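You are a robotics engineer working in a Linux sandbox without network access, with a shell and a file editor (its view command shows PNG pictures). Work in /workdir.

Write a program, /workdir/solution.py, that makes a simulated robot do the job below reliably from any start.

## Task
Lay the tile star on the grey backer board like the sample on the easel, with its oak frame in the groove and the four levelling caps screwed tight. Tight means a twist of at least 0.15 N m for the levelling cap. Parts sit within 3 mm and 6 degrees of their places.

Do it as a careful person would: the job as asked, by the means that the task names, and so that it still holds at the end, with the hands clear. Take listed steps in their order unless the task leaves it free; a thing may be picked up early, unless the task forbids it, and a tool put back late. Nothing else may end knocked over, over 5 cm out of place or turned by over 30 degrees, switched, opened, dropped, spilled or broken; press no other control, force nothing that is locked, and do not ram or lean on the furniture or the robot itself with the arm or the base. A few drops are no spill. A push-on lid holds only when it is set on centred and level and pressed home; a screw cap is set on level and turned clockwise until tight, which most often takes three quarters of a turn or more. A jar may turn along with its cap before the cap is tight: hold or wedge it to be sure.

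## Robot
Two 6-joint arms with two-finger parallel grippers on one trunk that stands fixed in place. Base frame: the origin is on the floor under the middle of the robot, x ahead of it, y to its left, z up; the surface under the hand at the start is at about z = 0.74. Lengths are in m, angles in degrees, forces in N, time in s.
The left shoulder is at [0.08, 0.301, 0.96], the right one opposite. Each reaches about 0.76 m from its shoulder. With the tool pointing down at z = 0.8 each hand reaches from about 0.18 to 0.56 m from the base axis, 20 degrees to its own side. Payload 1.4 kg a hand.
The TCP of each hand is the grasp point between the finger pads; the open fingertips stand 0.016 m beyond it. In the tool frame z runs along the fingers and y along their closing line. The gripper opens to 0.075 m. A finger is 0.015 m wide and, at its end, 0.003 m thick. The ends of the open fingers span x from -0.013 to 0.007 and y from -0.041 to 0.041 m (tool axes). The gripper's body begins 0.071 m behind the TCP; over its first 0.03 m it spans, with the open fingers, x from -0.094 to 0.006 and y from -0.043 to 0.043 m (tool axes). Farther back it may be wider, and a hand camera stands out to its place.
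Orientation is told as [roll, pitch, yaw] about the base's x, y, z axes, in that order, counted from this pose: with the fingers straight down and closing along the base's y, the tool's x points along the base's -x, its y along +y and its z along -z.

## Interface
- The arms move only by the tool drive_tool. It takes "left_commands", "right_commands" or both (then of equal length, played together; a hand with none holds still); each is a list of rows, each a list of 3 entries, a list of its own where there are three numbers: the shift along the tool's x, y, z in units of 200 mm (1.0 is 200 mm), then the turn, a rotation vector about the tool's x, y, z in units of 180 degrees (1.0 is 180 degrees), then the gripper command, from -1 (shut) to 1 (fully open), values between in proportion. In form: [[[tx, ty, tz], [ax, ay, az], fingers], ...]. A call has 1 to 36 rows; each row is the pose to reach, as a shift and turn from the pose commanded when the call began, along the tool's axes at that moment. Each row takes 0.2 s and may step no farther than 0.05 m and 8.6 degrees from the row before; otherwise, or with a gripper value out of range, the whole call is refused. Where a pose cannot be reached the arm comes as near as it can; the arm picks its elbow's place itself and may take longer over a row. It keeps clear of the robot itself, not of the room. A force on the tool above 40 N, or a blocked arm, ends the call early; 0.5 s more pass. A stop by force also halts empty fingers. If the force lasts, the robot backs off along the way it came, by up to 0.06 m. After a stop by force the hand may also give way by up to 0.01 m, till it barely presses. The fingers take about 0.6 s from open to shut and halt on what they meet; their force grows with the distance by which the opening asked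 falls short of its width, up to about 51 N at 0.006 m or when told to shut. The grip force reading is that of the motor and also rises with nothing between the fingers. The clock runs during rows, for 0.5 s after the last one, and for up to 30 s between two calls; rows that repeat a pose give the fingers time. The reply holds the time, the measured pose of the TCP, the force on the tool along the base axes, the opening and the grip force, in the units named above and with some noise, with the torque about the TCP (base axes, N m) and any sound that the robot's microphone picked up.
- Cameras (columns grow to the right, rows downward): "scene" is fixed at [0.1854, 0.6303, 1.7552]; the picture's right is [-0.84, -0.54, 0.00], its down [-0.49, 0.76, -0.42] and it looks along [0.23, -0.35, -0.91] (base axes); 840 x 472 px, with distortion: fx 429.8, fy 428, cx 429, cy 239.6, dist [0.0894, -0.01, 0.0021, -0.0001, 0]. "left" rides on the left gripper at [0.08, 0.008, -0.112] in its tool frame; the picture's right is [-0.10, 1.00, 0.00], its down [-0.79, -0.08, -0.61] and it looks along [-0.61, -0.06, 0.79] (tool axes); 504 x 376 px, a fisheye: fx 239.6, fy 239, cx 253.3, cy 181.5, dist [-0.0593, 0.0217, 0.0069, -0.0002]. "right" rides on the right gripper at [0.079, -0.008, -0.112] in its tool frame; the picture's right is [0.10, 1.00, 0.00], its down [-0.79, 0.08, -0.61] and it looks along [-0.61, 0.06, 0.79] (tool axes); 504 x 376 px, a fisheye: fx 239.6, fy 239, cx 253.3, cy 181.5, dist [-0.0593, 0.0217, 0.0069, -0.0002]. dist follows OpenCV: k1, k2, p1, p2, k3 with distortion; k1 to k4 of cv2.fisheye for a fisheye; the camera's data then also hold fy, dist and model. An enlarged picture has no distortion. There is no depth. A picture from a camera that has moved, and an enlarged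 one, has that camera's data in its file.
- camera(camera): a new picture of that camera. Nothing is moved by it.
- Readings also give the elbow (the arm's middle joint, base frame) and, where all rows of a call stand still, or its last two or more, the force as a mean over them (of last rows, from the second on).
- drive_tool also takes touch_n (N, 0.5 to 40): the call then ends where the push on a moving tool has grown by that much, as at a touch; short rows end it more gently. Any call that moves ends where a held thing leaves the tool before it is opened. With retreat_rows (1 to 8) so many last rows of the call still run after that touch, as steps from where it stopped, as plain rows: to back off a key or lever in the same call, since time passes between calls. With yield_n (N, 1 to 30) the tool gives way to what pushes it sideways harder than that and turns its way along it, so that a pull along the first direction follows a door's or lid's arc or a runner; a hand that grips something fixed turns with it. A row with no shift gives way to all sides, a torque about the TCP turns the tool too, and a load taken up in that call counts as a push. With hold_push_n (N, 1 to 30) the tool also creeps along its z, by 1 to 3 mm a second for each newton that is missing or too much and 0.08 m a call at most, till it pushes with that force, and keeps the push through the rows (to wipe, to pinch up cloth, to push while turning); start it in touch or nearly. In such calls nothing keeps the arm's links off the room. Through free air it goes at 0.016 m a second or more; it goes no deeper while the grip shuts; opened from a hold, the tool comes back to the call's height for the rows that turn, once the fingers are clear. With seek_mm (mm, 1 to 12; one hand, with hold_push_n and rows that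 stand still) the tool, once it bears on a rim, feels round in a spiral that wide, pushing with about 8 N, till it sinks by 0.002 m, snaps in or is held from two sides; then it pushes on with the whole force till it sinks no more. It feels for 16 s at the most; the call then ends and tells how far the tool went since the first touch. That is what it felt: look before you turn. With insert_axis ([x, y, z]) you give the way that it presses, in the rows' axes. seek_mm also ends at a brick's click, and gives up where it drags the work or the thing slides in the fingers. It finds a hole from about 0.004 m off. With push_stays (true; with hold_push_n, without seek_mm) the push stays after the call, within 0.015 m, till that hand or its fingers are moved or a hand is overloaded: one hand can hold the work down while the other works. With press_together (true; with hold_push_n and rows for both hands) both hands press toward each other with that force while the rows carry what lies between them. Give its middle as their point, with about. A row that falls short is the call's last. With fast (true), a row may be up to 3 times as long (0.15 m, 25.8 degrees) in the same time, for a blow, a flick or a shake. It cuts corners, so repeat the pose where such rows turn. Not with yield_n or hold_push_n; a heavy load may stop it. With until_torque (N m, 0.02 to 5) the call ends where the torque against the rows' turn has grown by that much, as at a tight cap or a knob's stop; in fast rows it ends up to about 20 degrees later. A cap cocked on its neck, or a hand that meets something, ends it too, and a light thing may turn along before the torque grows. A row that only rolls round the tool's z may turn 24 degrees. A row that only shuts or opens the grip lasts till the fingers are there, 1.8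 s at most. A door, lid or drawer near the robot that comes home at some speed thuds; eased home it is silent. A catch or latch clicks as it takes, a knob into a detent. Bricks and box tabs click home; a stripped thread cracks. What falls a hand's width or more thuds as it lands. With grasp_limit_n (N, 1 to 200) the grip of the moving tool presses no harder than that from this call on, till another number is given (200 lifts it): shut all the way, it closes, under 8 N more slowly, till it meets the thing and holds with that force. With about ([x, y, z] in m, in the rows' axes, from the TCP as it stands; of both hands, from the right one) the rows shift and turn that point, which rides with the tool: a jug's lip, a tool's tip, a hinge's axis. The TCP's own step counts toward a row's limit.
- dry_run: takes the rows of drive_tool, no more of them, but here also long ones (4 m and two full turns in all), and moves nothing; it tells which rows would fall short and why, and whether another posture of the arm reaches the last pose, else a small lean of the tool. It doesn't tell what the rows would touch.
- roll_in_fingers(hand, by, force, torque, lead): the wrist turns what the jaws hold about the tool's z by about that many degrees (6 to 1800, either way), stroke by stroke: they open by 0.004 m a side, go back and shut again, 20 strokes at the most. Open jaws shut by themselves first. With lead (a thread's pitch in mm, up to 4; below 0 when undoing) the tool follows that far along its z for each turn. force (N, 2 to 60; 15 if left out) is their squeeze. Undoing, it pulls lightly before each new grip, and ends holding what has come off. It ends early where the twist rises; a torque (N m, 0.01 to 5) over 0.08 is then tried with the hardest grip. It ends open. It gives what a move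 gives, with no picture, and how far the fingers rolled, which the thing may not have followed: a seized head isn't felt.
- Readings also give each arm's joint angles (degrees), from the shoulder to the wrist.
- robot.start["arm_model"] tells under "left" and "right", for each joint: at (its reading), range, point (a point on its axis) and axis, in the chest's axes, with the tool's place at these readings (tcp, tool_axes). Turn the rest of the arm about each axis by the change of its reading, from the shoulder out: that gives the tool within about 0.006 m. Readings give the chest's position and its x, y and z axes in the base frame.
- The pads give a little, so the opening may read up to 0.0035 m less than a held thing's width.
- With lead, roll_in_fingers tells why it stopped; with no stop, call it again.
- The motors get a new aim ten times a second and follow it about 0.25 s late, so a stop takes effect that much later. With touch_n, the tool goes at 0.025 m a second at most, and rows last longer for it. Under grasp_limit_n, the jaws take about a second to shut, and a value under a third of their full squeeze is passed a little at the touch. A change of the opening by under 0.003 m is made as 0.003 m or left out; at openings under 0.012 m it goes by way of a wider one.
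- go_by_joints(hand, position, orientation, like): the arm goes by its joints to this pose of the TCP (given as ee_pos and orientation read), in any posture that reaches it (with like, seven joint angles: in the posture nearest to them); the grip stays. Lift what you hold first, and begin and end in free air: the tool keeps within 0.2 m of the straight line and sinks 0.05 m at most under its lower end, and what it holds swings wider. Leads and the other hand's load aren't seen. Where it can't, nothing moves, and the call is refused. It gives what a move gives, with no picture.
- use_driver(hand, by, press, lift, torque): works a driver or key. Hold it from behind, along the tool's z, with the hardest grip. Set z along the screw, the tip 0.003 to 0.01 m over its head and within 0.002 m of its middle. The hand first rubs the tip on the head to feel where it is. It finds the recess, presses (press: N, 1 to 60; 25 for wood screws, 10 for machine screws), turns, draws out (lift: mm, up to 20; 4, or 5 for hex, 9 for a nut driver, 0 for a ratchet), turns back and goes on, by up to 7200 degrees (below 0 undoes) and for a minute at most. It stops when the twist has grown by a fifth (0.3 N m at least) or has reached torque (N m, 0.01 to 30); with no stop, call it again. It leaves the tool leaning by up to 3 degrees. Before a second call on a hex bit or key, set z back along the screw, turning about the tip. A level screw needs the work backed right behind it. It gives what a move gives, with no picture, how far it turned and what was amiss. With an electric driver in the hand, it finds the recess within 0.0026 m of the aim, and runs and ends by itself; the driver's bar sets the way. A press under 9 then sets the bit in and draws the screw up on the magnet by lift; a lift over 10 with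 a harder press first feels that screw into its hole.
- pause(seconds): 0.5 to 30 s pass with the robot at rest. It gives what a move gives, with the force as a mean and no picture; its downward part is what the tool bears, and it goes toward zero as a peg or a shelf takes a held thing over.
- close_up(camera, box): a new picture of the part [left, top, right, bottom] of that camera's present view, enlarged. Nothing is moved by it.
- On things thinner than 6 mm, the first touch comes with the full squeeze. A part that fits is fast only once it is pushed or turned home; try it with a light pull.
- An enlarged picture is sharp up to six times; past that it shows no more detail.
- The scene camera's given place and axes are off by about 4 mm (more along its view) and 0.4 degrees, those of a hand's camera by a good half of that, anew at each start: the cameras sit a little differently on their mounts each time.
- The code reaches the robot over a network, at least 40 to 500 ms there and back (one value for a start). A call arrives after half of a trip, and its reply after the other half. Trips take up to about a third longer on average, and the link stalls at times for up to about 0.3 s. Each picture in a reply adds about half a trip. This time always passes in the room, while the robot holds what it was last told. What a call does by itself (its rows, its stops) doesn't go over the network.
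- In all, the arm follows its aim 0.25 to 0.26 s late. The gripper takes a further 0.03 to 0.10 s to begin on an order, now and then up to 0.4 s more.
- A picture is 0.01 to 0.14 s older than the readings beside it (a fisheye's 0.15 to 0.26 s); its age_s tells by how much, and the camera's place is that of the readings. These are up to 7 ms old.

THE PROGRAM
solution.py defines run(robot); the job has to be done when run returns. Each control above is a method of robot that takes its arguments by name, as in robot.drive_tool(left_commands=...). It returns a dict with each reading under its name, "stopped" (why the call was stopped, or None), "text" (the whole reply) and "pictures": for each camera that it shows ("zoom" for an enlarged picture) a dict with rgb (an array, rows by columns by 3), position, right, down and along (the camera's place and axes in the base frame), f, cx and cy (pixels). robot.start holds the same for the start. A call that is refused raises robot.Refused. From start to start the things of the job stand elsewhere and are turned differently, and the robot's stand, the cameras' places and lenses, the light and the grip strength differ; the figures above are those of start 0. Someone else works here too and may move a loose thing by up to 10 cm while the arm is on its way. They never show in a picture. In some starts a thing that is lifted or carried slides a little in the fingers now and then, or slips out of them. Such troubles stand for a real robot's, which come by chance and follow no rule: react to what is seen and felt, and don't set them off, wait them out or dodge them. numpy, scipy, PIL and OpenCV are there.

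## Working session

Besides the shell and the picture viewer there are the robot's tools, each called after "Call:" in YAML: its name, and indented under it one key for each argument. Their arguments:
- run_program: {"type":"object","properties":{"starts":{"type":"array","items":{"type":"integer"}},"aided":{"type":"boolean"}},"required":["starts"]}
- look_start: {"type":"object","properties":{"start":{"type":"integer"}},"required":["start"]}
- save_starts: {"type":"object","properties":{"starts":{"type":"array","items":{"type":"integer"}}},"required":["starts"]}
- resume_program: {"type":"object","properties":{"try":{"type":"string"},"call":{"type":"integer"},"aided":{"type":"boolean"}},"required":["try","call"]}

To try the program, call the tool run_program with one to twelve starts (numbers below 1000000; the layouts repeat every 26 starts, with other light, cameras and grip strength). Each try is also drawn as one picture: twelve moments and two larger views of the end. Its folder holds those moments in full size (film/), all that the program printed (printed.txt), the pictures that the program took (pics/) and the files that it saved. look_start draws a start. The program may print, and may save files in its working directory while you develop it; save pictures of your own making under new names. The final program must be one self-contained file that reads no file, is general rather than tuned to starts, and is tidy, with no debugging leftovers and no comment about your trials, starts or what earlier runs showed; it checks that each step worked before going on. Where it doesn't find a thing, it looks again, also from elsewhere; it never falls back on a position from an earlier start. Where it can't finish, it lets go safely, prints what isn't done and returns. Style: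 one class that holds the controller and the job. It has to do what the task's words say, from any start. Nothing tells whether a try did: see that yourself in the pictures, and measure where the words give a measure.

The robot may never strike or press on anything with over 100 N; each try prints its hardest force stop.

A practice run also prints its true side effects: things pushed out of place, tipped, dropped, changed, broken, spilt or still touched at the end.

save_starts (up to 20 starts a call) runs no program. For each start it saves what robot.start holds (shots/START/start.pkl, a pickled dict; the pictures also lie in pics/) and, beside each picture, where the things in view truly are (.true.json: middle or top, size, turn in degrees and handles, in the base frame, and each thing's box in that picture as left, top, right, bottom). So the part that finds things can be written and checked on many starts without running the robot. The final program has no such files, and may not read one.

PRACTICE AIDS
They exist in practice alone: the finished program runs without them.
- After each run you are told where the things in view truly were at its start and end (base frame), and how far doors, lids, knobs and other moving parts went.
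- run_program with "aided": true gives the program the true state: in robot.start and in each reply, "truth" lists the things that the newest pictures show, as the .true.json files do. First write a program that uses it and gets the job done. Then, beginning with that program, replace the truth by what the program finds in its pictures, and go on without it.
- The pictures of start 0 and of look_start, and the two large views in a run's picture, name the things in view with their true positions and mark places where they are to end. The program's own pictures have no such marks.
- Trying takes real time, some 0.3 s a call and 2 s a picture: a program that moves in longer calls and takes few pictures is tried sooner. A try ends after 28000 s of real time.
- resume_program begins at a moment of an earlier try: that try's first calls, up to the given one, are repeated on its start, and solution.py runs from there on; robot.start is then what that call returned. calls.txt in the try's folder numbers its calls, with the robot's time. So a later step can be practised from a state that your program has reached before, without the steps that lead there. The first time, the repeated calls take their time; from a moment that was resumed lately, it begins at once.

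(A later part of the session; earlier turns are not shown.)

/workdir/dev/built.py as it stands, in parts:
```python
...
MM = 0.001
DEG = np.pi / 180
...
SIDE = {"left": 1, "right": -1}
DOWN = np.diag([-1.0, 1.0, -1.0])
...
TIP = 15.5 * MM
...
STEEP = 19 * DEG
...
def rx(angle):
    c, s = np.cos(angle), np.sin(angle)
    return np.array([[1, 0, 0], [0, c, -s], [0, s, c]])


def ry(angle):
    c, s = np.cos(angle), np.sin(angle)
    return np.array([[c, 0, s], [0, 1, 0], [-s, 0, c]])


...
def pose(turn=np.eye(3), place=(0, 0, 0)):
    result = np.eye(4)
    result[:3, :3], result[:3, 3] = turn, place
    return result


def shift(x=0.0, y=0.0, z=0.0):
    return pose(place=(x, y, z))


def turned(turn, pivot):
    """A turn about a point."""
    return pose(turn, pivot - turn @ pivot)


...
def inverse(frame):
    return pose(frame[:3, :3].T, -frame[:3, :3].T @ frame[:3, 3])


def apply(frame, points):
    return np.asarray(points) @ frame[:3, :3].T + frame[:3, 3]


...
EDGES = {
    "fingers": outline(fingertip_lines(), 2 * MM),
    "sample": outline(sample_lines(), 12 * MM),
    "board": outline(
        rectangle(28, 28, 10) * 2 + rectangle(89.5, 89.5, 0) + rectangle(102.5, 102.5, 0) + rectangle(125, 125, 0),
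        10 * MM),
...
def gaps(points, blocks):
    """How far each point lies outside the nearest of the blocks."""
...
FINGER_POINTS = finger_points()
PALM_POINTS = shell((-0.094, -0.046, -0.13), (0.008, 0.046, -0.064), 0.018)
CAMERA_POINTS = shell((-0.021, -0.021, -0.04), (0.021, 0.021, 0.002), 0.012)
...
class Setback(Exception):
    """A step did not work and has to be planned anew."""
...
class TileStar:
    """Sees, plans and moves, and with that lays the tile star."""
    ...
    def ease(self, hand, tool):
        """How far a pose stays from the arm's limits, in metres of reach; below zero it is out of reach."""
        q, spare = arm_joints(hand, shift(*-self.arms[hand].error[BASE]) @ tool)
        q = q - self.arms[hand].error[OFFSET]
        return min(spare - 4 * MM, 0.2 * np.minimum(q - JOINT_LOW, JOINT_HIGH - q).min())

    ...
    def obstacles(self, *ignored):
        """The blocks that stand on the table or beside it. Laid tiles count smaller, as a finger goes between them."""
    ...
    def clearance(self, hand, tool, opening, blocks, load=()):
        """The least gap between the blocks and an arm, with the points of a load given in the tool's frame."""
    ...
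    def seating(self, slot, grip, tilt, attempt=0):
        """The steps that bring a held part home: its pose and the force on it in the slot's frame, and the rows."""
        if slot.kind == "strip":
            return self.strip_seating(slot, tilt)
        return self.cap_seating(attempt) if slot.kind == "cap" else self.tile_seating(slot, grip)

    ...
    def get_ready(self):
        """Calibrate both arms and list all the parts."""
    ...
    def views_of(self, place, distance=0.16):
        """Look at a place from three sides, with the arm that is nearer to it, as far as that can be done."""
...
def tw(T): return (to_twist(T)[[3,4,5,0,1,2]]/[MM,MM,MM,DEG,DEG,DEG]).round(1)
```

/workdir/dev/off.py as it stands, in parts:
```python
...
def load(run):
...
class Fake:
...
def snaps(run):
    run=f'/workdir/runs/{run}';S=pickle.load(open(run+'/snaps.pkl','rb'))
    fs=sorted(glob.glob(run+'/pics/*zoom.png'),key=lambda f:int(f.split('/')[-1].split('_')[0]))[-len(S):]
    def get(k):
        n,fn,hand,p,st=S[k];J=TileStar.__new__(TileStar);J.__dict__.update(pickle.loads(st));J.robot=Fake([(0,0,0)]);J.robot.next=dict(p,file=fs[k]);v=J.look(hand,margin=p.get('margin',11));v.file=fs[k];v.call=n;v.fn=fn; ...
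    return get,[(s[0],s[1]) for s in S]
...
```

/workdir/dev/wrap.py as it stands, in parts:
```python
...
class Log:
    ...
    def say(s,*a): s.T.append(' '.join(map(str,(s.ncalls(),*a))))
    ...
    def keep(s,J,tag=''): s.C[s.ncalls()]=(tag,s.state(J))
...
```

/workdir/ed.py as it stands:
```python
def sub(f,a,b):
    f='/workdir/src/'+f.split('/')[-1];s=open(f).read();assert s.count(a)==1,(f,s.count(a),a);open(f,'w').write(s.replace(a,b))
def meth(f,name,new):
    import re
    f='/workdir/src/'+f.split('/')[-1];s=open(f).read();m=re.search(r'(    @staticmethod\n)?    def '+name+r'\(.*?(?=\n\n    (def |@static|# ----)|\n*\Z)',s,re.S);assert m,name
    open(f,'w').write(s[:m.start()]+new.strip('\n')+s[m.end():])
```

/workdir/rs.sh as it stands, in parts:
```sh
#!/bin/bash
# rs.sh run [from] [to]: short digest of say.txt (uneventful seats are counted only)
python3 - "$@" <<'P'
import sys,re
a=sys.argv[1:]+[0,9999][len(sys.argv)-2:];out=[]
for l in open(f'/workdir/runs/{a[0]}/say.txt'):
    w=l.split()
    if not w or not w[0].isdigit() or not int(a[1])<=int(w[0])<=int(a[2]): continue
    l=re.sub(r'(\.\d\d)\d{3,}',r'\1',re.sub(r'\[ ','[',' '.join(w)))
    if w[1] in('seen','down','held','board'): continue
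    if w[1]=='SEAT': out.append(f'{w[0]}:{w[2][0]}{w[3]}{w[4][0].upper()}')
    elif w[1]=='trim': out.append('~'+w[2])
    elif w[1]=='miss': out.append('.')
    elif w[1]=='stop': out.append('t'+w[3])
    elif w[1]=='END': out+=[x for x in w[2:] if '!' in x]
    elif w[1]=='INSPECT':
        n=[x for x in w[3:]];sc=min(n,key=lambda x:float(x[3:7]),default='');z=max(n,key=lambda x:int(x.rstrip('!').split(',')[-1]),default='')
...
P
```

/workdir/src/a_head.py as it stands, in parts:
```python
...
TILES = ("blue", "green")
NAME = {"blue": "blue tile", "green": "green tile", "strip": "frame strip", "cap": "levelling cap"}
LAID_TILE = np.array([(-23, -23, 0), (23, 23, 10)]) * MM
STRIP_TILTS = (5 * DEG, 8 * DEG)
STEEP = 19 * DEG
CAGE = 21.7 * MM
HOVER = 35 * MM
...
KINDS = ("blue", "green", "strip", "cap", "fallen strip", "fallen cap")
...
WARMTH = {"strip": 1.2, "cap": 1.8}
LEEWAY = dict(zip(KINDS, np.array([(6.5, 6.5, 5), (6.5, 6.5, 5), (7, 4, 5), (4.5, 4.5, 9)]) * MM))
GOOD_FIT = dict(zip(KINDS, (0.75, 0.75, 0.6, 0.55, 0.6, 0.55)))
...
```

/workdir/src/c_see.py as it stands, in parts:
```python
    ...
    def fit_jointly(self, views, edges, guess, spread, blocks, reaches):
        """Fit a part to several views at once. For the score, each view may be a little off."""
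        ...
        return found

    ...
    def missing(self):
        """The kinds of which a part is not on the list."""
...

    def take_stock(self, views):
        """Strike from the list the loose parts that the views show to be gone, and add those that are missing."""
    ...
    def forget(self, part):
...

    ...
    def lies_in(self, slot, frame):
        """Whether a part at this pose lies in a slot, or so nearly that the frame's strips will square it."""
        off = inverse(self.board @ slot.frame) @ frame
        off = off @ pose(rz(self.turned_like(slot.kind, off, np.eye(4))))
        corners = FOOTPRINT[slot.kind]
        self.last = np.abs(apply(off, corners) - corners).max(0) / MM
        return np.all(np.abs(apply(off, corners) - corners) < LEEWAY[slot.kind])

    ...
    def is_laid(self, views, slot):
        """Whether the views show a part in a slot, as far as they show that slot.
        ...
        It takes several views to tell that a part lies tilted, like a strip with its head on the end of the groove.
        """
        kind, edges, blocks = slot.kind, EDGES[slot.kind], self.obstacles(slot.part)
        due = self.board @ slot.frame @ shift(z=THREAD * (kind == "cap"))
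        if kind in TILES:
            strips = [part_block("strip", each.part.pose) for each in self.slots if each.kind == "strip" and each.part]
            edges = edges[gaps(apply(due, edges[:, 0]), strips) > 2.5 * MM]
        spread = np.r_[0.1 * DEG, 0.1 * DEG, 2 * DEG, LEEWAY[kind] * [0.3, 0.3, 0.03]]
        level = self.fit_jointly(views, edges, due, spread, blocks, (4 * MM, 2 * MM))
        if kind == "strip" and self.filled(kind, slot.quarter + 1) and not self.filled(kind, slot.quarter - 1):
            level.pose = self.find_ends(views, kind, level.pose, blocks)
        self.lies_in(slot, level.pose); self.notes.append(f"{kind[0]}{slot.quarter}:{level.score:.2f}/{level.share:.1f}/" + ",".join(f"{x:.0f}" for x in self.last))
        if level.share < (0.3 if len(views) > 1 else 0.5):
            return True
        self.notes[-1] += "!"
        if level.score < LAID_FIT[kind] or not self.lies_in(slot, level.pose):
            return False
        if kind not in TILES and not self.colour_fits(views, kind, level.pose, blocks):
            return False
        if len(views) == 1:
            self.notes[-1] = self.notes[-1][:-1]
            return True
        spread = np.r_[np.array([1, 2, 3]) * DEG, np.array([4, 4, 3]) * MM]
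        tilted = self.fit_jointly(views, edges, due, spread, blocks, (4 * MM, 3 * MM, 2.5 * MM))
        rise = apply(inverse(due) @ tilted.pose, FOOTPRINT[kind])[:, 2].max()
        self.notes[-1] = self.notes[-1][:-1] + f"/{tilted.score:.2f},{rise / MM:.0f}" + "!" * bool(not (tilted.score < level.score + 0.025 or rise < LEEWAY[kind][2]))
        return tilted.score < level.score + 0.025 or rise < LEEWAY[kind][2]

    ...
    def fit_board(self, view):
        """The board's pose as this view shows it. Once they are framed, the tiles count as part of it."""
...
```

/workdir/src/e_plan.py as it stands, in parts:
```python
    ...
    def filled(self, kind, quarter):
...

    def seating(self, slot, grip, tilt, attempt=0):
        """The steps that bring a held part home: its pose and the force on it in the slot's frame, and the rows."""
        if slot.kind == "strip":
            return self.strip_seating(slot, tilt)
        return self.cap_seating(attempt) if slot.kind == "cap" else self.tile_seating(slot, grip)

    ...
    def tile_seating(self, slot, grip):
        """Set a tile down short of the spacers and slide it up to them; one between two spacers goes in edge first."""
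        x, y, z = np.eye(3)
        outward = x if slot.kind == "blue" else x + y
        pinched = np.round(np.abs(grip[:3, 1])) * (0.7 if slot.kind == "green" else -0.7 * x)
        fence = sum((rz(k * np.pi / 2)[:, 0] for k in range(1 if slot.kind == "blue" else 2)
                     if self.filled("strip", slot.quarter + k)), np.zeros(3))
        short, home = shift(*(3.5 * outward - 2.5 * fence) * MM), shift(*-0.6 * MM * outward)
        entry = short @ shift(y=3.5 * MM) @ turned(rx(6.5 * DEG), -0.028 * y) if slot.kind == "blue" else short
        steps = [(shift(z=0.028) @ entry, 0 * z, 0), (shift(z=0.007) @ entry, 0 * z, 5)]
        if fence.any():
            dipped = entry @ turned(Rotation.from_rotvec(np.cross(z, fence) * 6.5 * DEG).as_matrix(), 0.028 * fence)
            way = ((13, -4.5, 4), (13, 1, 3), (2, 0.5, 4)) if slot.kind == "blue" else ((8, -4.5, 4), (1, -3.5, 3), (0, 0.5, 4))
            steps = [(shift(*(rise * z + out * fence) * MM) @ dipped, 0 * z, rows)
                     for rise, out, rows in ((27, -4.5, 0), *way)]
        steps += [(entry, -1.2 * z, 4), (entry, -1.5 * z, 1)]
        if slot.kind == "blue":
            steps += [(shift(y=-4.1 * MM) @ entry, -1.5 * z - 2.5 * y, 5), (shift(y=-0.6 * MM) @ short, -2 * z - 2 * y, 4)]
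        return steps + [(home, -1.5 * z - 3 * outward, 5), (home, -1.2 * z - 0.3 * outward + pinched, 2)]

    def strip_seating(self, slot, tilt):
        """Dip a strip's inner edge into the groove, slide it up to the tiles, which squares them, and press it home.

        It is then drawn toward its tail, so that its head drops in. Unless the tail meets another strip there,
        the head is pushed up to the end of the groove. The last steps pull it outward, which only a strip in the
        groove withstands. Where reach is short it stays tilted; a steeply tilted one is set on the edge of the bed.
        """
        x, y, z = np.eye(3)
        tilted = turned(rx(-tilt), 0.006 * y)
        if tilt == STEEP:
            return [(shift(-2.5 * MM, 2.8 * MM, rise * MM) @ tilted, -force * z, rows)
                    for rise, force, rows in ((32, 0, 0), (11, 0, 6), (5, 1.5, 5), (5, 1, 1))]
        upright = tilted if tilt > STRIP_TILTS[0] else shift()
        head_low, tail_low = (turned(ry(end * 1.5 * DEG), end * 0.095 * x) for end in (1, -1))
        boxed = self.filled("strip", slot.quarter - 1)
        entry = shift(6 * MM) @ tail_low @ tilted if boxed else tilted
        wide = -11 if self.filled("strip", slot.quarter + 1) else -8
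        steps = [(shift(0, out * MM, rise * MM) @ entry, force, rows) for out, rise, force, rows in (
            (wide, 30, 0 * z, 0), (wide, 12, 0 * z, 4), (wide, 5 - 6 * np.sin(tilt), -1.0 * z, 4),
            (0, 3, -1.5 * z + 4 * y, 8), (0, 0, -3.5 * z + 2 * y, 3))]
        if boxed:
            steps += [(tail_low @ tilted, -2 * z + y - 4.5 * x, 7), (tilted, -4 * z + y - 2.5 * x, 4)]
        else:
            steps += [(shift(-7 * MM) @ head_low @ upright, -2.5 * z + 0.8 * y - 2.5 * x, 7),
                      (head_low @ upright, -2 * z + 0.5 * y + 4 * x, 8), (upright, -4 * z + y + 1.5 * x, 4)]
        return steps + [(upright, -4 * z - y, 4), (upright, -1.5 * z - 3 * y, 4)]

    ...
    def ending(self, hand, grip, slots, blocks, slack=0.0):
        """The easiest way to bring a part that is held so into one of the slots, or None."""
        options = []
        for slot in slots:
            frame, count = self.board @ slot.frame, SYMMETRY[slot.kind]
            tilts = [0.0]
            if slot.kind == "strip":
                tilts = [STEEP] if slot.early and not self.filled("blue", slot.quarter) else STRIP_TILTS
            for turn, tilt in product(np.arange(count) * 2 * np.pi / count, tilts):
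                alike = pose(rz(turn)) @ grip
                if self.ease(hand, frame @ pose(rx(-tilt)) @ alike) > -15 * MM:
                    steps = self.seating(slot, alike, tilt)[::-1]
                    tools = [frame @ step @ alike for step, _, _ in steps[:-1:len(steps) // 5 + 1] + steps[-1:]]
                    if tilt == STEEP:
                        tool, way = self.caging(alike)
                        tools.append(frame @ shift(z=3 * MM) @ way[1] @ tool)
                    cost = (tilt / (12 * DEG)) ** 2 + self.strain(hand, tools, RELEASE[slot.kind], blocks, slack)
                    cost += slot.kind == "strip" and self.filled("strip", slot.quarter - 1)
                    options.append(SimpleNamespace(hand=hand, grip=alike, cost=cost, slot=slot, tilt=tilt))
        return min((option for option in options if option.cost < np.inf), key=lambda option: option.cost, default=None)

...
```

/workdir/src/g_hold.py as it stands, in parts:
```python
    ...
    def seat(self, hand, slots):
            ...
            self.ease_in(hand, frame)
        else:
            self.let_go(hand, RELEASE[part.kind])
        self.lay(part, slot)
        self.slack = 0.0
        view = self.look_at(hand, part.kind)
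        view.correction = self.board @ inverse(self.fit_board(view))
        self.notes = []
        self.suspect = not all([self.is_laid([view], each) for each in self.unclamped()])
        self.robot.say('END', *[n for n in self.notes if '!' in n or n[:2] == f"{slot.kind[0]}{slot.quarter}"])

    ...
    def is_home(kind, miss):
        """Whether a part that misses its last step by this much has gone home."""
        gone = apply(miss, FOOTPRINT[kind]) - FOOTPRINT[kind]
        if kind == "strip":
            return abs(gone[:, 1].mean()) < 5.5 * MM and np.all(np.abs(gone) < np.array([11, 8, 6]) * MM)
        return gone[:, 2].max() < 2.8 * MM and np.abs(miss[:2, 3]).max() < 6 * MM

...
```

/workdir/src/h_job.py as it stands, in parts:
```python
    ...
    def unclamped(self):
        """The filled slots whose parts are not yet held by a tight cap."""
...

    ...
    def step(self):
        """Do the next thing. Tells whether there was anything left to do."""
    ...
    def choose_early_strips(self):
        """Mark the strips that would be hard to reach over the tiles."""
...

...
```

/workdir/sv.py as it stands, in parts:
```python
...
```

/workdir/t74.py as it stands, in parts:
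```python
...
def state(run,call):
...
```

```bash
cd /workdir; for s in 31 30; do ./rs.sh 051_start$s | cut -c1-1900; done; ./rs.sh 051_start39 0 420| cut -c1-1900; grep -h ENDS runs/051*/say.txt | tr '\n' ';'
```

```text
051_start31 64:s0R ~0.9. 82:b3R. 96:b1L. 109:b2L. <116 MOVE blue left False [0.5 0.14] [0.43 0.18] 30 3.9> 134:b0R. 147:g2R. 160:g1R. 173:g3R. <180 LOOSEN 0.002> <180 LOOSEN 0.004> 186:g0R. g0:0.34/1.0/2,0,0! <199 !! A green tile is not in its place> <199 INS3 g0:0.56/1.0/1,4,0! b0:0.94/0.9/1,1,0/0.95,2> <206 FOUND 0.97 1.0 green [648.9 21.3 755.7 -0.1 -0.1 -0.6]> <206 MOVE green left False [0.65 0.02] [0.48 0.2 ] 0 6.4> <225 INS3 s0:0.83/0.6/3,1,0/0.84,1 g3:0.94/0.9/3,0,0/0.95,2> <225 LOOSEN 0.002> <225 LOOSEN 0.004> 232:g0L... <245 !! Setback: the part does not go home> <257 INS3 s0:0.82/0.6/3,1,0/0.82,1 g3:0.94/0.9/3,0,0/0.95,2> 264:g0L <265 !! Setback: a part slipped out of the fingers> <272 FOUND 0.95 1.0 green [497.7 178.7 740. 0. 0. -18.5]> 278:g0L... <291 !! Setback: the part does not go home> <304 !! A frame strip is not in its place> <304 INS3 s0:0.64/0.6/3,5,0! g3:0.94/0.9/3,0,0/0.96,2> <310 FOUND 0.75 0.86 strip [679.1 -46.9 755.2 7.7 9.8 87. ]> <310 MOVE strip right False [0.68 -0.05] [0.37 -0.05] 90 15.9> <318 !! Setback: the fingers did not get hold> <324 MOVE strip right False [0.68 -0.04] [0.37 -0.05] 90 20.0> <332 !! Setback: the fingers did not get hold> <338 MOVE strip right False [0.68 -0.04] [0.37 -0.05] 90 21.1> <347 !! Setback: the fingers did not get hold> <353 DRAG strip [0.68 -0.04] [0.64 -0.06] left 33 45 18.2> <356 push 0.77 0.71 [1. -3. -0.2 7.3 -0. 0. ]> <365 FOUND 0.75 0.66 fallen strip [810.1 183.5 745.3 -18.3 -10. 81.5]> <371 INS3 g1:0.91/0.9/2,0,0/0.91,1 b0:0.93/0.9/1,0,0/0.93,1> <371 !! Cannot go on: there is no way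 to get at a part or at its place> <372 !! Not done: a green tile is not laid, a frame strip is not laid, a frame strip is not laid, a frame strip is not laid, a fram>
051_start30 64:s0R ~1.9 ~0.3. 83:b2R. 98:b3R. 112:b1L. <119 MOVE blue left False [0.46 0.29] [0.41 0.11] 30 3.9> 137:b0R. 150:g2R. 164:g3R. <171 DRAG green [0.73 -0.22] [0.73 -0.26] right 8 45 7.8> <173 push 0.88 0.6 [-3.6 -2. -1.6 0. 0. 0.1]> <187 FOUND 0.64 0.78 fallen strip [747.6 -138.9 753.3 13.9 7.3 96.9]> <187 MOVE green right False [0.73 -0.26] [0.48 -0.41] 150 4.8> 204:g1R. <211 DRAG green [0.77 -0.35] [0.74 -0.43] right 8 52 8.5> <214 push 0.95 1.0 [-4.1 -2.2 -4.9 0. 0. -0.3]> <222 MOVE green right False [0.74 -0.43] [0.46 -0.51] -120 10.8> 240:g0R... <254 !! Setback: the part does not go home> <265 INS3 s0:0.77/0.6/3,0,0/0.80,0 b1:0.96/0.9/3,1,0/0.96,1> 271:g0R. 284:s3R. g0:0.56/1.0/1,1,0! <300 INS3 s3:0.81/0.7/1,0,0/0.81,1 b1:0.96/0.9/3,1,0/0.96,1> 307:s2L. s3:0.50/0.6/1,1,0! <323 INS3 s0:0.82/0.6/0,1,0/0.84,-0 g1:0.97/0.9/4,0,0/0.98,2> <329 !! Cannot go on: a frame strip that can be laid was not found> <330 !! Not done: a frame strip is not laid, a levelling cap is not laid, a levelling cap is not laid, a levelling cap is not laid,>
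051_start39 64:s0R ~-1.1. s0:0.51/0.7/1,2,0! <83 INS3 s0:0.68/0.6/0,2,0/0.68,-11> 89:b2L. 102:b3L. s0:0.50/0.6/2,3,0! <115 INS3 s0:0.69/0.6/1,2,0/0.68,-6 b2:0.93/1.0/2,0,0/0.93,1> 122:b1R. s0:0.46/0.7/0,7,0! <136 INS3 s0:0.71/0.6/3,2,0/0.70,1 b1:0.93/1.0/2,0,0/0.93,1> 142:b0L... <155 !! Setback: the part does not go home> <166 INS3 s0:0.68/0.6/0,3,0/0.69,-5 b1:0.94/1.0/2,0,0/0.94,1> <169 !! Setback: a part is not where it was> <175 FOUND 0.95 1.0 blue [419.6 461.8 740. 0. 0. 59.9]> 181:b0L... <194 !! Setback: the part does not go home> <205 INS3 s0:0.60/0.6/0,3,0/0.68,-9 b1:0.93/1.0/2,0,0/0.94,1> 211:b0L... <224 !! Setback: the part does not go home> <235 INS3 s0:0.63/0.6/0,3,0/0.69,-12 b1:0.93/1.0/2,0,0/0.94,1> <235 MOVE blue left False [0.41 0.47] [0.44 0.19] 60 4.7> 253:b0R... <266 !! Setback: the part does not go home> <278 INS3 s0:0.60/0.6/0,3,0/0.54,13> 285:b0R... <298 !! Setback: the part does not go home> <310 INS3 s0:0.61/0.6/0,3,0/0.70,-12 b1:0.93/1.0/2,0,0/0.93,1> 317:b0R... <330 !! Setback: the part does not go home> <342 INS3 s0:0.60/0.6/0,3,0/0.68,-13 b1:0.93/1.0/2,0,0/0.93,1> <342 LOOSEN 0.002> 348:b0L... <361 !! Setback: the part does not go home> <372 !! A frame strip is not in its place> <372 INS3 s0:0.58/0.6/0,3,0! b1:0.93/1.0/2,0,0/0.94,1> <378 FOUND 0.75 1.0 fallen strip [611.8 8.7 759.6 12.4 11.4 89.7]> <378 DRAG fallen strip [0.61 0.01] [0.66 -0.01] left 33 35 6.8> <380 push 0.8 0.94 [0.6 -3.4 -6.1 0.3 1.4 -0.7]> <389 FOUND 0.86 0.93 fallen strip [614.7 8.8 756.3 20.5 20.3 88.3]> <389 DRAG fallen strip [0.61 0.01] [0.56 0.04] right 30 35 10.7> <391 push 0.81 0.88 [-4.5 -4.6 -2.9 -1.1 -0. -0. ]> <400 FOUND 0.84 0.96 fallen strip [588.5 24.5 756. 0.2 0.2 81. ]> <411 taken 0.011 0.023>
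221 ENDS -20.2;543 ENDS held 2.9;216 ENDS held 2.1;
```

```bash
cd /workdir && M=1 W=420 OMP_NUM_THREADS=1 python3 sv.py 051_start39 79 81 83 && cp v/a.png v/b.png && M=1 W=420 OMP_NUM_THREADS=1 python3 sv.py 051_start31 193 197 199 && python3 -c "
import cv2,numpy as np
cv2.imwrite('v/a.png',np.vstack([cv2.imread('v/b.png'),cv2.imread('v/a.png')]))"; awk '$1>=186 && $1<=199 || $1>=232 && $1<=245' runs/051_start31/say.txt | cut -c1-150;  awk '$1>=64 && $1<=76' runs/051_start39/say.txt | cut -c1-150
```

```text
186 SEAT green 0 right 50 0 10.4
188 held 0.94 0.94 [-0.1  0.2  0.2 -0.5 -0.5  0. ]
188 board 0.74 0.25 [-0.4  1.3  0.9 -0.   0.3 -0.2]
190 miss [ 1.   4.9  0.2  1.  -0.4  0.7]
193 board 0.71 0.21 [ 0.1 -0.4  0.9 -0.1  0.4 -0.4]
193 END g0:0.34/1.0/2,0,0!
195 board 0.8 0.71 [-0.5 -0.2  0.1  0.2  0.1 -0. ]
197 board 0.76 0.72 [-0.6 -0.1  0.4  0.   0.2 -0. ]
199 board 0.78 0.7 [-0.4  0.   0.6  0.2  0.2  0.1]
199 !! A green tile is not in its place
199 INSPECT 3 b0:0.94/0.9/1,1,0/0.95,2 b1:0.95/0.9/2,0,0/0.95,1 b2:0.92/1.0/3,1,0/0.92,0 b3:0.92/1.0/2,0,0/0.93,1 g0:0.56/1.0/1,4,0! g1:0.90/0.9/2,0,0
232 SEAT green 0 left 47 0 9.8
234 held 0.91 0.91 [-0.2 -0.  -0.1  0.3  0.4 -0.2]
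234 board 0.74 0.26 [ 0.9 -1.3 -0.5  0.1  0.4 -0.1]
236 miss [ 0.   9.  -0.3  1.3  0.6  0.7]
238 held 0.93 0.93 [-0.1 -0.  -0.1  0.3  0.1 -0.2]
238 board 0.77 0.26 [ 1.3 -1.1 -0.7 -0.3 -0.  -0.2]
240 miss [ 0.   8.9 -0.1  1.4  0.7  0.7]
242 held 0.94 0.94 [-0.3 -0.1 -0.1  0.2 -0.1 -0.2]
242 board 0.73 0.26 [ 1.3 -1.6 -0.6  0.1  0.4  0. ]
244 miss [-0.2  8.7  2.1  1.4  0.4  1.1]
245 !! Setback: the part does not go home
64 SEAT strip 0 right 28 19 4.0
66 held 0.92 0.92 [ 0.1  0.3  0.1 -0.1  0.1 -0. ]
66 board 0.86 0.53 [-0.4  0.1 -0.5  0.2  0.3  0.1]
68 trim -1.1
68 miss [-0.9  2.1 -0.2  0.2  0.2 -0. ]
76 board 0.79 0.53 [-0.7 -0.8  0.   0.2  0.3 -0. ]
76 END s0:0.51/0.7/1,2,0!
```

View /workdir/v/a.png

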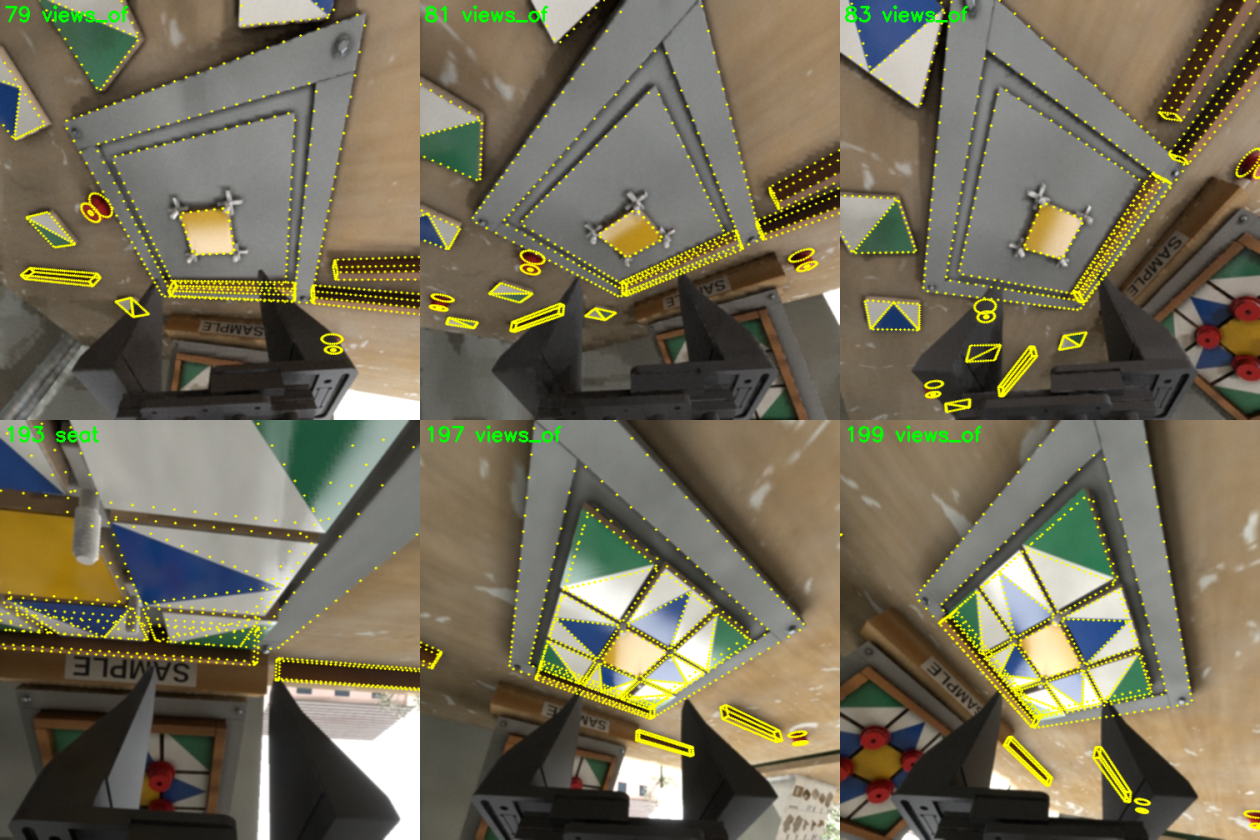

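```bash
cd /workdir && cat > t81.py <<'E'
from t74 import *
for run,call in(('051_start31',180),('048_start5',189),('051_start30',233)):
    K=pickle.load(open(f'runs/{run}/keep.pkl','rb'));call=max(k for k in K if k<=call)
    J=state(run,call);slot=[s for s in J.slots if s.kind=='green' and s.quarter==0][0];blocks=J.obstacles();frame=J.board@slot.frame
    print(run,call,J.board[:2,3])
    for lean,back,h in [(42,0,3),(45,0,3),(47,0,3),(47,0,5),(50,0,3),(50,0,5),(50,-4,5),(50,-8,5),(53,-8,5),(42,10,5),(45,5,5)]:
        lean*=DEG;tool=pose(ry(-lean)@DOWN,(-back*MM,0,0))@shift(-3*MM*np.sin(lean),0,-TIP);tool=shift(z=h*MM-apply(tool,[6.1*MM,0,TIP])[2])@tool
        out=[]
        for hand in SIDE:
            steps=J.seating(slot,tool,0);T=[frame@s@tool for s,_,_ in steps]
            out.append((np.array([J.ease(hand,t) for t in T])/MM).round().astype(int)[[0,1,3,-1]])
        t=T[-1];F=FINGER_POINTS[:,:3]+np.outer(FINGER_POINTS[:,3],[0,.0595/2,0])
        fine=np.array([(6.2*MM,s*(.0595/2+y),z) for s in(1,-1) for y in(0,.003) for z in np.arange(-.07,TIP,.001)])
        print(round(lean/DEG),back,h,*out,'finger',round(gaps(apply(t,fine),blocks).min()/MM,1),'cam',round(gaps(apply(t@J.arms[hand].mount,CAMERA_POINTS),blocks).min()/MM,1),'palm',round(gaps(apply(t,PALM_POINTS),blocks).min()/MM,1),'model',round(min(J.clearance(hand,t,.0595,blocks) for t in T[-2:])/MM,1)) if run=='051_start31' else (lean>46*DEG and back==0 and h==5) and print(round(lean/DEG),*out)
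E
OMP_NUM_THREADS=1 python3 t81.py; grep -h -A5 "SEAT green [03] [a-z]* \(47\|50\)" runs/04[68]*/say.txt runs/05*/say.txt | grep -E "SEAT|miss" | cut -d' ' -f2-9 | tr -s ' ' | tr '\n' ' ' | sed 's/SEAT green/\n/g' | cut -c1-60 | paste - - -
```

```text
051_start31 180 [ 0.5852 -0.0483]
42 0 3 [-20 -18 -22   3] [-28 -26 -29  -1] finger 3.3 cam 16.2 palm 46.0 model 2.8
45 0 3 [ -8  -7 -10  13] [-17 -15 -18   9] finger 3.3 cam 9.0 palm 45.2 model 2.6
47 0 3 [-1  1 -3 20] [-10  -8 -11  16] finger 2.5 cam 4.7 palm 42.5 model 1.7
47 0 5 [-1  0 -3 20] [-10  -8 -12  16] finger 4.0 cam 6.3 palm 44.2 model 3.0
50 0 3 [10 11  8 30] [ 1  3 -1 25] finger 1.2 cam 1.3 palm 38.5 model -1.7
50 0 5 [10 11  7 30] [ 1  2 -1 25] finger 2.6 cam 1.3 palm 40.1 model -1.7
50 -4 5 [ 6  8  4 26] [-3 -1 -4 22] finger 4.6 cam -1.3 palm 42.6 model -4.3
50 -8 5 [ 3  4  0 23] [-6 -4 -8 19] finger 4.6 cam -2.1 palm 40.3 model -5.1
53 -8 5 [14 15 11 32] [ 5  6  3 28] finger 4.6 cam -2.7 palm 39.2 model -5.7
42 10 5 [-12 -10 -13  11] [-20 -18 -21   7] finger -0.6 cam 21.7 palm 45.6 model -0.2
45 5 5 [-5 -3 -7 18] [-13 -11 -15  13] finger 1.4 cam 13.1 palm 44.1 model 1.3
048_start5 189 [ 0.5842 -0.0482]
47 [ 0  1 -2 21] [-10  -8 -12  16]
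50 [11 12  8 31] [ 0  2 -1 25]
051_start30 233 [ 0.5789 -0.0883]
47 [-11  -9 -13  10] [ 7  9  6 34]
50 [-1  1 -2 19] [18 20 16 43]
	 0 right 50 0 6.7 miss [ 2.1 -0.8 -0.2 0.  	 0 right 50 0 6.7 miss [ 1.1 -0.3 -0.4 0.1 -0.4 
 0 right 50 0 6.7 miss [ 3.3 -0.8 1.  	 0 right 47 0 4.7 miss [-0.4 0.1 3.8 0.1 	 0 right 47 0 7.2 miss [ 1.7 -1.5 -0.3 0.1  
 0 right 50 0 10.4 miss [ 1. 4.9 0.2 	 0 left 47 0 9.8 miss [ 0. 9. -0.3 	 0 left 47 0 12.3 
 0 left 47 0 12.3 miss [ 0.7 9.1 -0.3 1.5 		
```

```bash
cd /workdir && cat > t82.py <<'E'
# far-strip views: END view after STEEP seat, and inspections
from dev.off import *
D=[]
for run in sorted(glob.glob('runs/04[68]_*')+glob.glob('runs/05[01]_*')):
    run=run[5:];say=[l.split() for l in open(f'runs/{run}/say.txt')];get,idx=snaps(run)
    for c in [int(w[0]) for w in say if len(w)>6 and w[1]=='SEAT' and w[2]=='strip' and w[6]=='19']:
        e=[int(w[0]) for w in say if len(w)>1 and w[1]=='END' and c<int(w[0])<c+20]
        if e: D.append((run,e[0],'end',[get([k for k,(n,f) in enumerate(idx) if n==e[0]][-1])]))
    ins=[(int(w[0]),int(w[2])) for w in say if len(w)>3 and w[1]=='INSPECT' and any(x[0]=='s' for x in w[3:])]
    for c,m in ins[:8 if run in('051_start39','051_start31','051_start30') else 2]:
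        D.append((run,c,'ins',[get(k) for k in [k for k,(n,f) in enumerate(idx) if n<=c][-m:]]))
for *_,G in D:
    for J,v in G: v.rgb=v.rgb.astype(np.float16);J.robot=None
pickle.dump(D,open('v/far.pkl','wb'));print(len(D))
E
OMP_NUM_THREADS=1 python3 t82.py; cat > t83.py <<'E'
from dev.off import *
def cases():
  for run,c,tag,G in pickle.load(open('v/far.pkl','rb')):
    for J,v in G:
        v.rgb=v.rgb.astype(np.float32);J.robot=Fake([(0,0,0)]);J.__dict__.setdefault('slack',0);J.notes=[]
    J=G[-1][0]
    for _,v in G: v.correction=J.board@inverse(J.fit_board(v))
    yield run,c,tag,J,[v for _,v in G]
if __name__=='__main__':
  out={'end':[],'ins':[]}
  for run,c,tag,J,V in cases():
    for slot in J.slots:
        if slot.kind!='strip' or not slot.part or slot.quarter: continue
        due=J.board@slot.frame;B=J.obstacles(slot.part);r=[]
        for roll in(0,-14,-28,14):
            g=due@shift(z=2*MM*bool(roll))@turned(rx(roll*DEG),np.array([0,0,.003]))
            f=J.fit_jointly(V,EDGES['strip'],g,np.r_[(4 if roll else .1)*DEG,.1*DEG,2*DEG,2*MM,1.2*MM,(1.5 if roll else .15)*MM],B,(4*MM,2*MM));r.append((round(f.score*100),round(tw(inverse(due)@f.pose)[3]),f.share))
        b=max(r[1:]);out[tag].append(f'{run[1:3]}_{run[9:]}:{c} {r[0][0]} {b[0]-r[0][0]:+d}@{b[1]} s{r[0][2]:.1f}')
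  for k,o in out.items(): print(k,' | '.join(o))
E
OMP_NUM_THREADS=1 python3 t83.py
```

```text
75
end 46_11:77 86 +0@0 s0.9 | 46_16:76 45 +11@-14 s0.7 | 46_16:151 43 +18@-15 s0.7 | 46_16:331 88 +0@1 s0.7 | 46_17:77 76 +0@-1 s0.9 | 46_7:77 70 +7@3 s0.6 | 48_11:78 84 +0@0 s0.9 | 48_5:76 90 +1@0 s0.9 | 50_11:78 87 +0@0 s0.9 | 50_7:78 38 +9@-23 s0.6 | 50_7:179 83 +0@1 s0.9 | 51_27:76 83 +1@1 s0.7 | 51_30:77 92 +1@1 s0.9 | 51_31:76 88 -1@0 s0.9 | 51_39:76 51 +9@-33 s0.7 | 51_39:443 78 +4@3 s0.8 | 51_40:76 77 +3@3 s0.6
ins 46_11:260 81 +0@0 s0.6 | 46_11:309 79 +1@0 s0.6 | 46_15:248 88 +0@2 s0.5 | 46_15:573 86 +1@2 s0.5 | 46_16:82 66 +22@-42 s0.6 | 46_16:158 46 +35@-48 s0.6 | 46_17:271 79 +4@-3 s0.5 | 46_17:628 80 +1@-4 s0.5 | 46_18:269 83 +0@0 s0.5 | 46_18:591 83 -1@0 s0.5 | 46_7:213 83 +1@2 s0.6 | 46_7:282 82 +0@1 s0.5 | 48_11:253 68 +0@0 s0.6 | 48_11:274 78 +0@1 s0.6 | 48_16:287 84 +0@1 s0.5 | 48_16:614 84 +0@1 s0.5 | 48_22:264 84 -2@1 s0.6 | 48_22:585 85 -2@1 s0.6 | 48_5:123 87 -4@0 s0.6 | 50_11:192 69 +2@2 s0.6 | 50_11:271 77 +2@2 s0.6 | 50_20:277 82 -3@0 s0.6 | 50_20:601 83 -2@0 s0.6 | 50_21:361 86 +0@1 s0.5 | 50_21:386 86 +0@1 s0.5 | 50_23:245 86 +0@1 s0.5 | 50_23:565 86 +0@1 s0.5 | 50_24:260 79 +0@2 s0.6 | 50_24:583 80 -2@2 s0.5 | 50_25:261 86 +0@1 s0.5 | 50_25:583 87 +1@2 s0.5 | 50_7:84 47 +19@26 s0.6 | 50_7:352 84 -3@1 s0.6 | 51_21:284 85 +0@1 s0.5 | 51_21:602 86 +1@1 s0.5 | 51_27:227 84 +1@2 s0.6 | 51_27:293 86 +0@1 s0.5 | 51_28:246 86 +1@1 s0.5 | 51_28:269 87 -3@2 s0.5 | 51_30:265 77 +3@4 s0.6 | 51_30:300 82 +0@1 s0.6 | 51_30:323 82 +2@3 s0.6 | 51_31:199 83 +1@-2 s0.6 | 51_31:225 83 +1@-1 s0.6 | 51_31:257 82 +0@-1 s0.6 | 51_31:304 64 +12@9 s0.6 | 51_39:83 68 -9@-25 s0.6 | 51_39:115 69 -2@-27 s0.6 | 51_39:136 71 -6@-20 s0.6 | 51_39:166 68 +3@-8 s0.6 | 51_39:205 60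 +11@-38 s0.6 | 51_39:235 64 -3@-32 s0.6 | 51_39:278 60 +13@-41 s0.6 | 51_39:310 61 +13@-43 s0.6 | 51_40:232 84 +0@1 s0.6 | 51_40:253 83 +0@3 s0.6 | 51_45:271 86 +0@2 s0.6 | 51_45:592 86 +1@2 s0.5
```

```bash
cd /workdir && cp -r src src_bak5 && cat > /tmp/p1.py <<'E'
from ed import *
sub('src/a_head.py','STRIP_TILTS = (5 * DEG, 8 * DEG)\n','STRIP_TILTS = (5 * DEG, 8 * DEG)\nEARLY_TILTS = (8 * DEG, 12 * DEG)\n')
sub('src/e_plan.py','''tilts = [STEEP] if slot.early and not self.filled("blue", slot.quarter) else STRIP_TILTS''','''tilts = (*EARLY_TILTS, STEEP) if slot.early and not self.filled("blue", slot.quarter) else STRIP_TILTS''')
sub('src/e_plan.py','''                    cost += slot.kind == "strip" and self.filled("strip", slot.quarter - 1)
''','''                    cost += (slot.kind == "strip" and self.filled("strip", slot.quarter - 1)) + 3 * (tilt == STEEP)
''')
sub('src/e_plan.py','return self.strip_seating(slot, tilt)','return self.strip_seating(slot, tilt, attempt)')
sub('src/e_plan.py','def strip_seating(self, slot, tilt):','def strip_seating(self, slot, tilt, attempt):')
sub('src/e_plan.py','''wide = -11 if self.filled("strip", slot.quarter + 1) else -8''','''wide = (-8, -11, -13)[min(attempt + self.filled("strip", slot.quarter + 1), 2)]''')
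# tiles may lie farther outward
sub('src/a_head.py','''LEEWAY = dict(zip(KINDS, np.array([(6.5, 6.5, 5), (6.5, 6.5, 5), (7, 4, 5), (4.5, 4.5, 9)]) * MM))''',
'''LEEWAY = dict(zip(KINDS, np.array([(7, 6.5, 5), (7, 7, 5), (7, 4, 5), (4.5, 4.5, 9)]) * MM))
OUTWARD = dict(zip(KINDS, np.array([(1, 0, 0), (1, 1, 0), (0, 0, 0), (0, 0, 0)])))''')
sub('src/e_plan.py','''        outward = x if slot.kind == "blue" else x + y
''','''        outward = OUTWARD[slot.kind]
''')
sub('src/c_see.py','''        return np.all(np.abs(apply(off, corners) - corners) < LEEWAY[slot.kind])''','''        return np.all(np.abs(apply(off, corners) - corners - 3 * MM * OUTWARD[slot.kind]) < LEEWAY[slot.kind])''')
sub('src/c_see.py','''        level = self.fit_jointly(views, edges, due, spread, blocks, (4 * MM, 2 * MM))
''','''        guesses = {tuple(OUTWARD[kind] * way * 6 * MM) for way in product((0, 1), repeat=3)}
        level = max((self.fit_jointly(views, edges, due @ shift(*guess), spread, blocks, (4 * MM, 2 * MM)) for guess in guesses),
                    key=lambda found: found.score)
''')
sub('src/c_see.py','''        tilted = self.fit_jointly(views, edges, due, spread''','''        tilted = self.fit_jointly(views, edges, level.pose if kind in TILES else due, spread''')
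sub('src/g_hold.py','''        return gone[:, 2].max() < 2.8 * MM and np.abs(miss[:2, 3]).max() < 6 * MM''','''        return gone[:, 2].max() < 2.8 * MM and np.abs(miss[:3, 3] - 3 * MM * OUTWARD[kind])[:2].max() < 6.5 * MM''')
meth('src/h_job.py','inspect','''    def unlay(self, slot):
        """Count a slot as empty again. Its part has to be found anew."""
        print(f"A {NAME[slot.kind]} is not in its place")
        self.doubts.append(slot.part.pose[:3, 3])
        self.forget(slot.part)
        slot.part, slot.doubted = None, slot.doubted + 1

    def inspect(self):
        """Look over the board for parts that are not in their places."""
        views = self.views_of(self.board[:3, 3], 0.13)
        if not views:
            raise Setback("the board cannot be looked at")
        self.inspected, self.suspect = True, False
        self.notes = []
        for slot in [slot for slot in self.unclamped() if not self.is_laid(views, slot)]:
            self.unlay(slot)
        self.robot.say('INSPECT', len(views), *self.notes)
        if self.missing() and not self.doubts:
            self.take_stock(views)
''')
sub('src/g_hold.py','''        self.suspect = not all([self.is_laid([view], each) for each in self.unclamped()])
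''','''        amiss = [each for each in self.unclamped() if not self.is_laid([view], each)]
        self.suspect = bool(amiss)
        if slot.early and any(each is slot for each in amiss):
            self.unlay(slot)
''')
E
PYTHONPATH=. python3 /tmp/p1.py; cat > dev/e28.py <<'E'
def main(rb):
    J=TileStar(rb);J.get_ready();J.choose_early_strips();s0=[s for s in J.slots if s.kind=='strip'][0];s0.early=True;n=0
    for k in range(24):
        rb.keep(J)
        try: J.step()
        except Setback as e: print('Setback',e)
        if s0.part:
            n+=1
            if n==4: return
            s0.part.placed=False;s0.part.cleared=0;s0.part=None;s0.doubted=0;J.suspect=False
E
./build.sh dev/e28.py
```

```text
(no output)
```

Call:
run_program:
  starts: [39,7,40]

```text
start 39: the program ran to its end; ended at 391 s after 175 calls; force stops 0; side effects: none; picture: runs/052_start39/film.png
truly, at the start (base frame, m): blue and white tile middle [0.361, -0.174, 0.745], turned 2.0 degrees; green and white tile middle [0.5, -0.267, 0.745], turned -87.0 degrees; oak frame strip middle [0.581, 0.25, 0.752], turned 91.0 degrees; blue and white tile middle [0.467, 0.331, 0.745], turned -106.0 degrees; green and white tile middle [0.492, -0.512, 0.745], turned 9.0 degrees; oak frame strip middle [0.555, -0.26, 0.752], turned -90.0 degrees; blue and white tile middle [0.57, 0.432, 0.745], turned -105.0 degrees; green and white tile middle [0.691, -0.221, 0.745], turned 17.0 degrees; oak frame strip middle [0.638, 0.232, 0.752], turned -96.0 degrees; blue and white tile middle [0.354, 0.095, 0.745], turned 169.0 degrees; green and white tile middle [0.345, -0.046, 0.745], turned -73.0 degrees; oak frame strip middle [0.596, -0.359, 0.752], turned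 -95.0 degrees; levelling cap middle [0.347, 0.197, 0.751], turned 4.0 degrees; levelling cap middle [0.476, -0.148, 0.751], turned 24.0 degrees; levelling cap middle [0.758, 0.182, 0.751], turned 63.0 degrees; levelling cap middle [0.426, -0.403, 0.751], turned 68.0 degrees
truly, at the end (base frame, m): blue and white tile middle [0.361, -0.174, 0.745], turned 2.0 degrees; green and white tile middle [0.5, -0.267, 0.745], turned -87.0 degrees; oak frame strip middle [0.581, 0.25, 0.752], turned 91.0 degrees; blue and white tile middle [0.467, 0.331, 0.745], turned -106.0 degrees; green and white tile middle [0.492, -0.512, 0.745], turned 9.0 degrees; oak frame strip middle [0.611, 0.016, 0.763], turned -90.0 degrees; blue and white tile middle [0.57, 0.432, 0.745], turned -105.0 degrees; green and white tile middle [0.691, -0.221, 0.745], turned 17.0 degrees; oak frame strip middle [0.638, 0.232, 0.752], turned -96.0 degrees; blue and white tile middle [0.354, 0.095, 0.745], turned 169.0 degrees; green and white tile middle [0.345, -0.046, 0.745], turned -73.0 degrees; oak frame strip middle [0.596, -0.359, 0.752], turned -95.0 degrees; levelling cap middle [0.347, 0.197, 0.751], turned 4.0 degrees; levelling cap middle [0.476, -0.148, 0.751], turned 24.0 degrees; levelling cap middle [0.758, 0.182, 0.751], turned 63.0 degrees; levelling cap middle [0.426, -0.403, 0.751], turned 68.0 degrees

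start 7: the program ran to its end; ended at 462 s after 177 calls; force stops 0; side effects: none; picture: runs/052_start7/film.png
truly, at the start (base frame, m): blue and white tile middle [0.35, -0.082, 0.745], turned -136.0 degrees; green and white tile middle [0.397, -0.346, 0.745], turned -36.0 degrees; oak frame strip middle [0.753, 0.233, 0.752], turned -84.0 degrees; blue and white tile middle [0.366, 0.274, 0.745], turned -153.0 degrees; green and white tile middle [0.471, -0.228, 0.745], turned -161.0 degrees; oak frame strip middle [0.554, -0.277, 0.752], turned -77.0 degrees; blue and white tile middle [0.669, -0.073, 0.745], turned -89.0 degrees; green and white tile middle [0.325, -0.197, 0.745], turned 101.0 degrees; oak frame strip middle [0.621, 0.246, 0.752], turned -86.0 degrees; blue and white tile middle [0.455, 0.455, 0.745], turned -45.0 degrees; green and white tile middle [0.583, -0.488, 0.745], turned -65.0 degrees; oak frame strip middle [0.705, -0.304, 0.752], turned 118.0 degrees; levelling cap middle [0.498, 0.336, 0.751], turned 116.0 degrees; levelling cap middle [0.398, -0.422, 0.751], turned -95.0 degrees; levelling cap middle [0.523, 0.12, 0.751], turned -159.0 degrees; levelling cap middle [0.479, -0.378, 0.751], turned -90.0 degrees
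truly, at the end (base frame, m): blue and white tile middle [0.35, -0.082, 0.745], turned -136.0 degrees; green and white tile middle [0.397, -0.346, 0.745], turned -36.0 degrees; oak frame strip middle [0.753, 0.233, 0.752], turned -84.0 degrees; blue and white tile middle [0.366, 0.274, 0.745], turned -153.0 degrees; green and white tile middle [0.471, -0.228, 0.745], turned -161.0 degrees; oak frame strip middle [0.611, -0.034, 0.763], turned 90.0 degrees; blue and white tile middle [0.669, -0.073, 0.745], turned -89.0 degrees; green and white tile middle [0.325, -0.197, 0.745], turned 101.0 degrees; oak frame strip middle [0.621, 0.246, 0.752], turned -86.0 degrees; blue and white tile middle [0.455, 0.455, 0.745], turned -45.0 degrees; green and white tile middle [0.583, -0.488, 0.745], turned -65.0 degrees; oak frame strip middle [0.705, -0.304, 0.752], turned 118.0 degrees; levelling cap middle [0.498, 0.336, 0.751], turned 116.0 degrees; levelling cap middle [0.398, -0.422, 0.751], turned -95.0 degrees; levelling cap middle [0.523, 0.12, 0.751], turned -159.0 degrees; levelling cap middle [0.479, -0.378, 0.751], turned -90.0 degrees
139 A frame strip is not in its place

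start 40: the program ran to its end; ended at 428 s after 176 calls; force stops 0; side effects: none; picture: runs/052_start40/film.png
truly, at the start (base frame, m): blue and white tile middle [0.362, 0.115, 0.745], turned -152.0 degrees; green and white tile middle [0.385, -0.499, 0.745], turned -38.0 degrees; oak frame strip middle [0.544, 0.133, 0.752], turned -85.0 degrees; blue and white tile middle [0.429, 0.295, 0.745], turned 160.0 degrees; green and white tile middle [0.367, -0.273, 0.745], turned -64.0 degrees; oak frame strip middle [0.528, -0.332, 0.752], turned -110.0 degrees; blue and white tile middle [0.344, -0.081, 0.745], turned 46.0 degrees; green and white tile middle [0.438, -0.38, 0.745], turned 89.0 degrees; oak frame strip middle [0.656, 0.024, 0.752], turned 101.0 degrees; blue and white tile middle [0.749, 0.174, 0.745], turned 8.0 degrees; green and white tile middle [0.707, -0.454, 0.745], turned 166.0 degrees; oak frame strip middle [0.699, -0.329, 0.752], turned 47.0 degrees; levelling cap middle [0.527, 0.435, 0.751], turned 149.0 degrees; levelling cap middle [0.343, -0.411, 0.751], turned -132.0 degrees; levelling cap middle [0.449, 0.185, 0.751], turned -53.0 degrees; levelling cap middle [0.621, -0.571, 0.751], turned 40.0 degrees
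truly, at the end (base frame, m): blue and white tile middle [0.362, 0.115, 0.745], turned -152.0 degrees; green and white tile middle [0.385, -0.499, 0.745], turned -38.0 degrees; oak frame strip middle [0.544, 0.133, 0.752], turned -85.0 degrees; blue and white tile middle [0.429, 0.295, 0.745], turned 160.0 degrees; green and white tile middle [0.367, -0.273, 0.745], turned -64.0 degrees; oak frame strip middle [0.609, -0.083, 0.764], turned -90.0 degrees; blue and white tile middle [0.344, -0.081, 0.745], turned 46.0 degrees; green and white tile middle [0.438, -0.38, 0.745], turned 89.0 degrees; oak frame strip middle [0.656, 0.024, 0.752], turned 101.0 degrees; blue and white tile middle [0.749, 0.174, 0.745], turned 8.0 degrees; green and white tile middle [0.707, -0.454, 0.745], turned 166.0 degrees; oak frame strip middle [0.699, -0.329, 0.752], turned 47.0 degrees; levelling cap middle [0.527, 0.435, 0.751], turned 149.0 degrees; levelling cap middle [0.343, -0.411, 0.751], turned -132.0 degrees; levelling cap middle [0.449, 0.185, 0.751], turned -53.0 degrees; levelling cap middle [0.621, -0.571, 0.751], turned 40.0 degrees
170 A frame strip is not in its place
```

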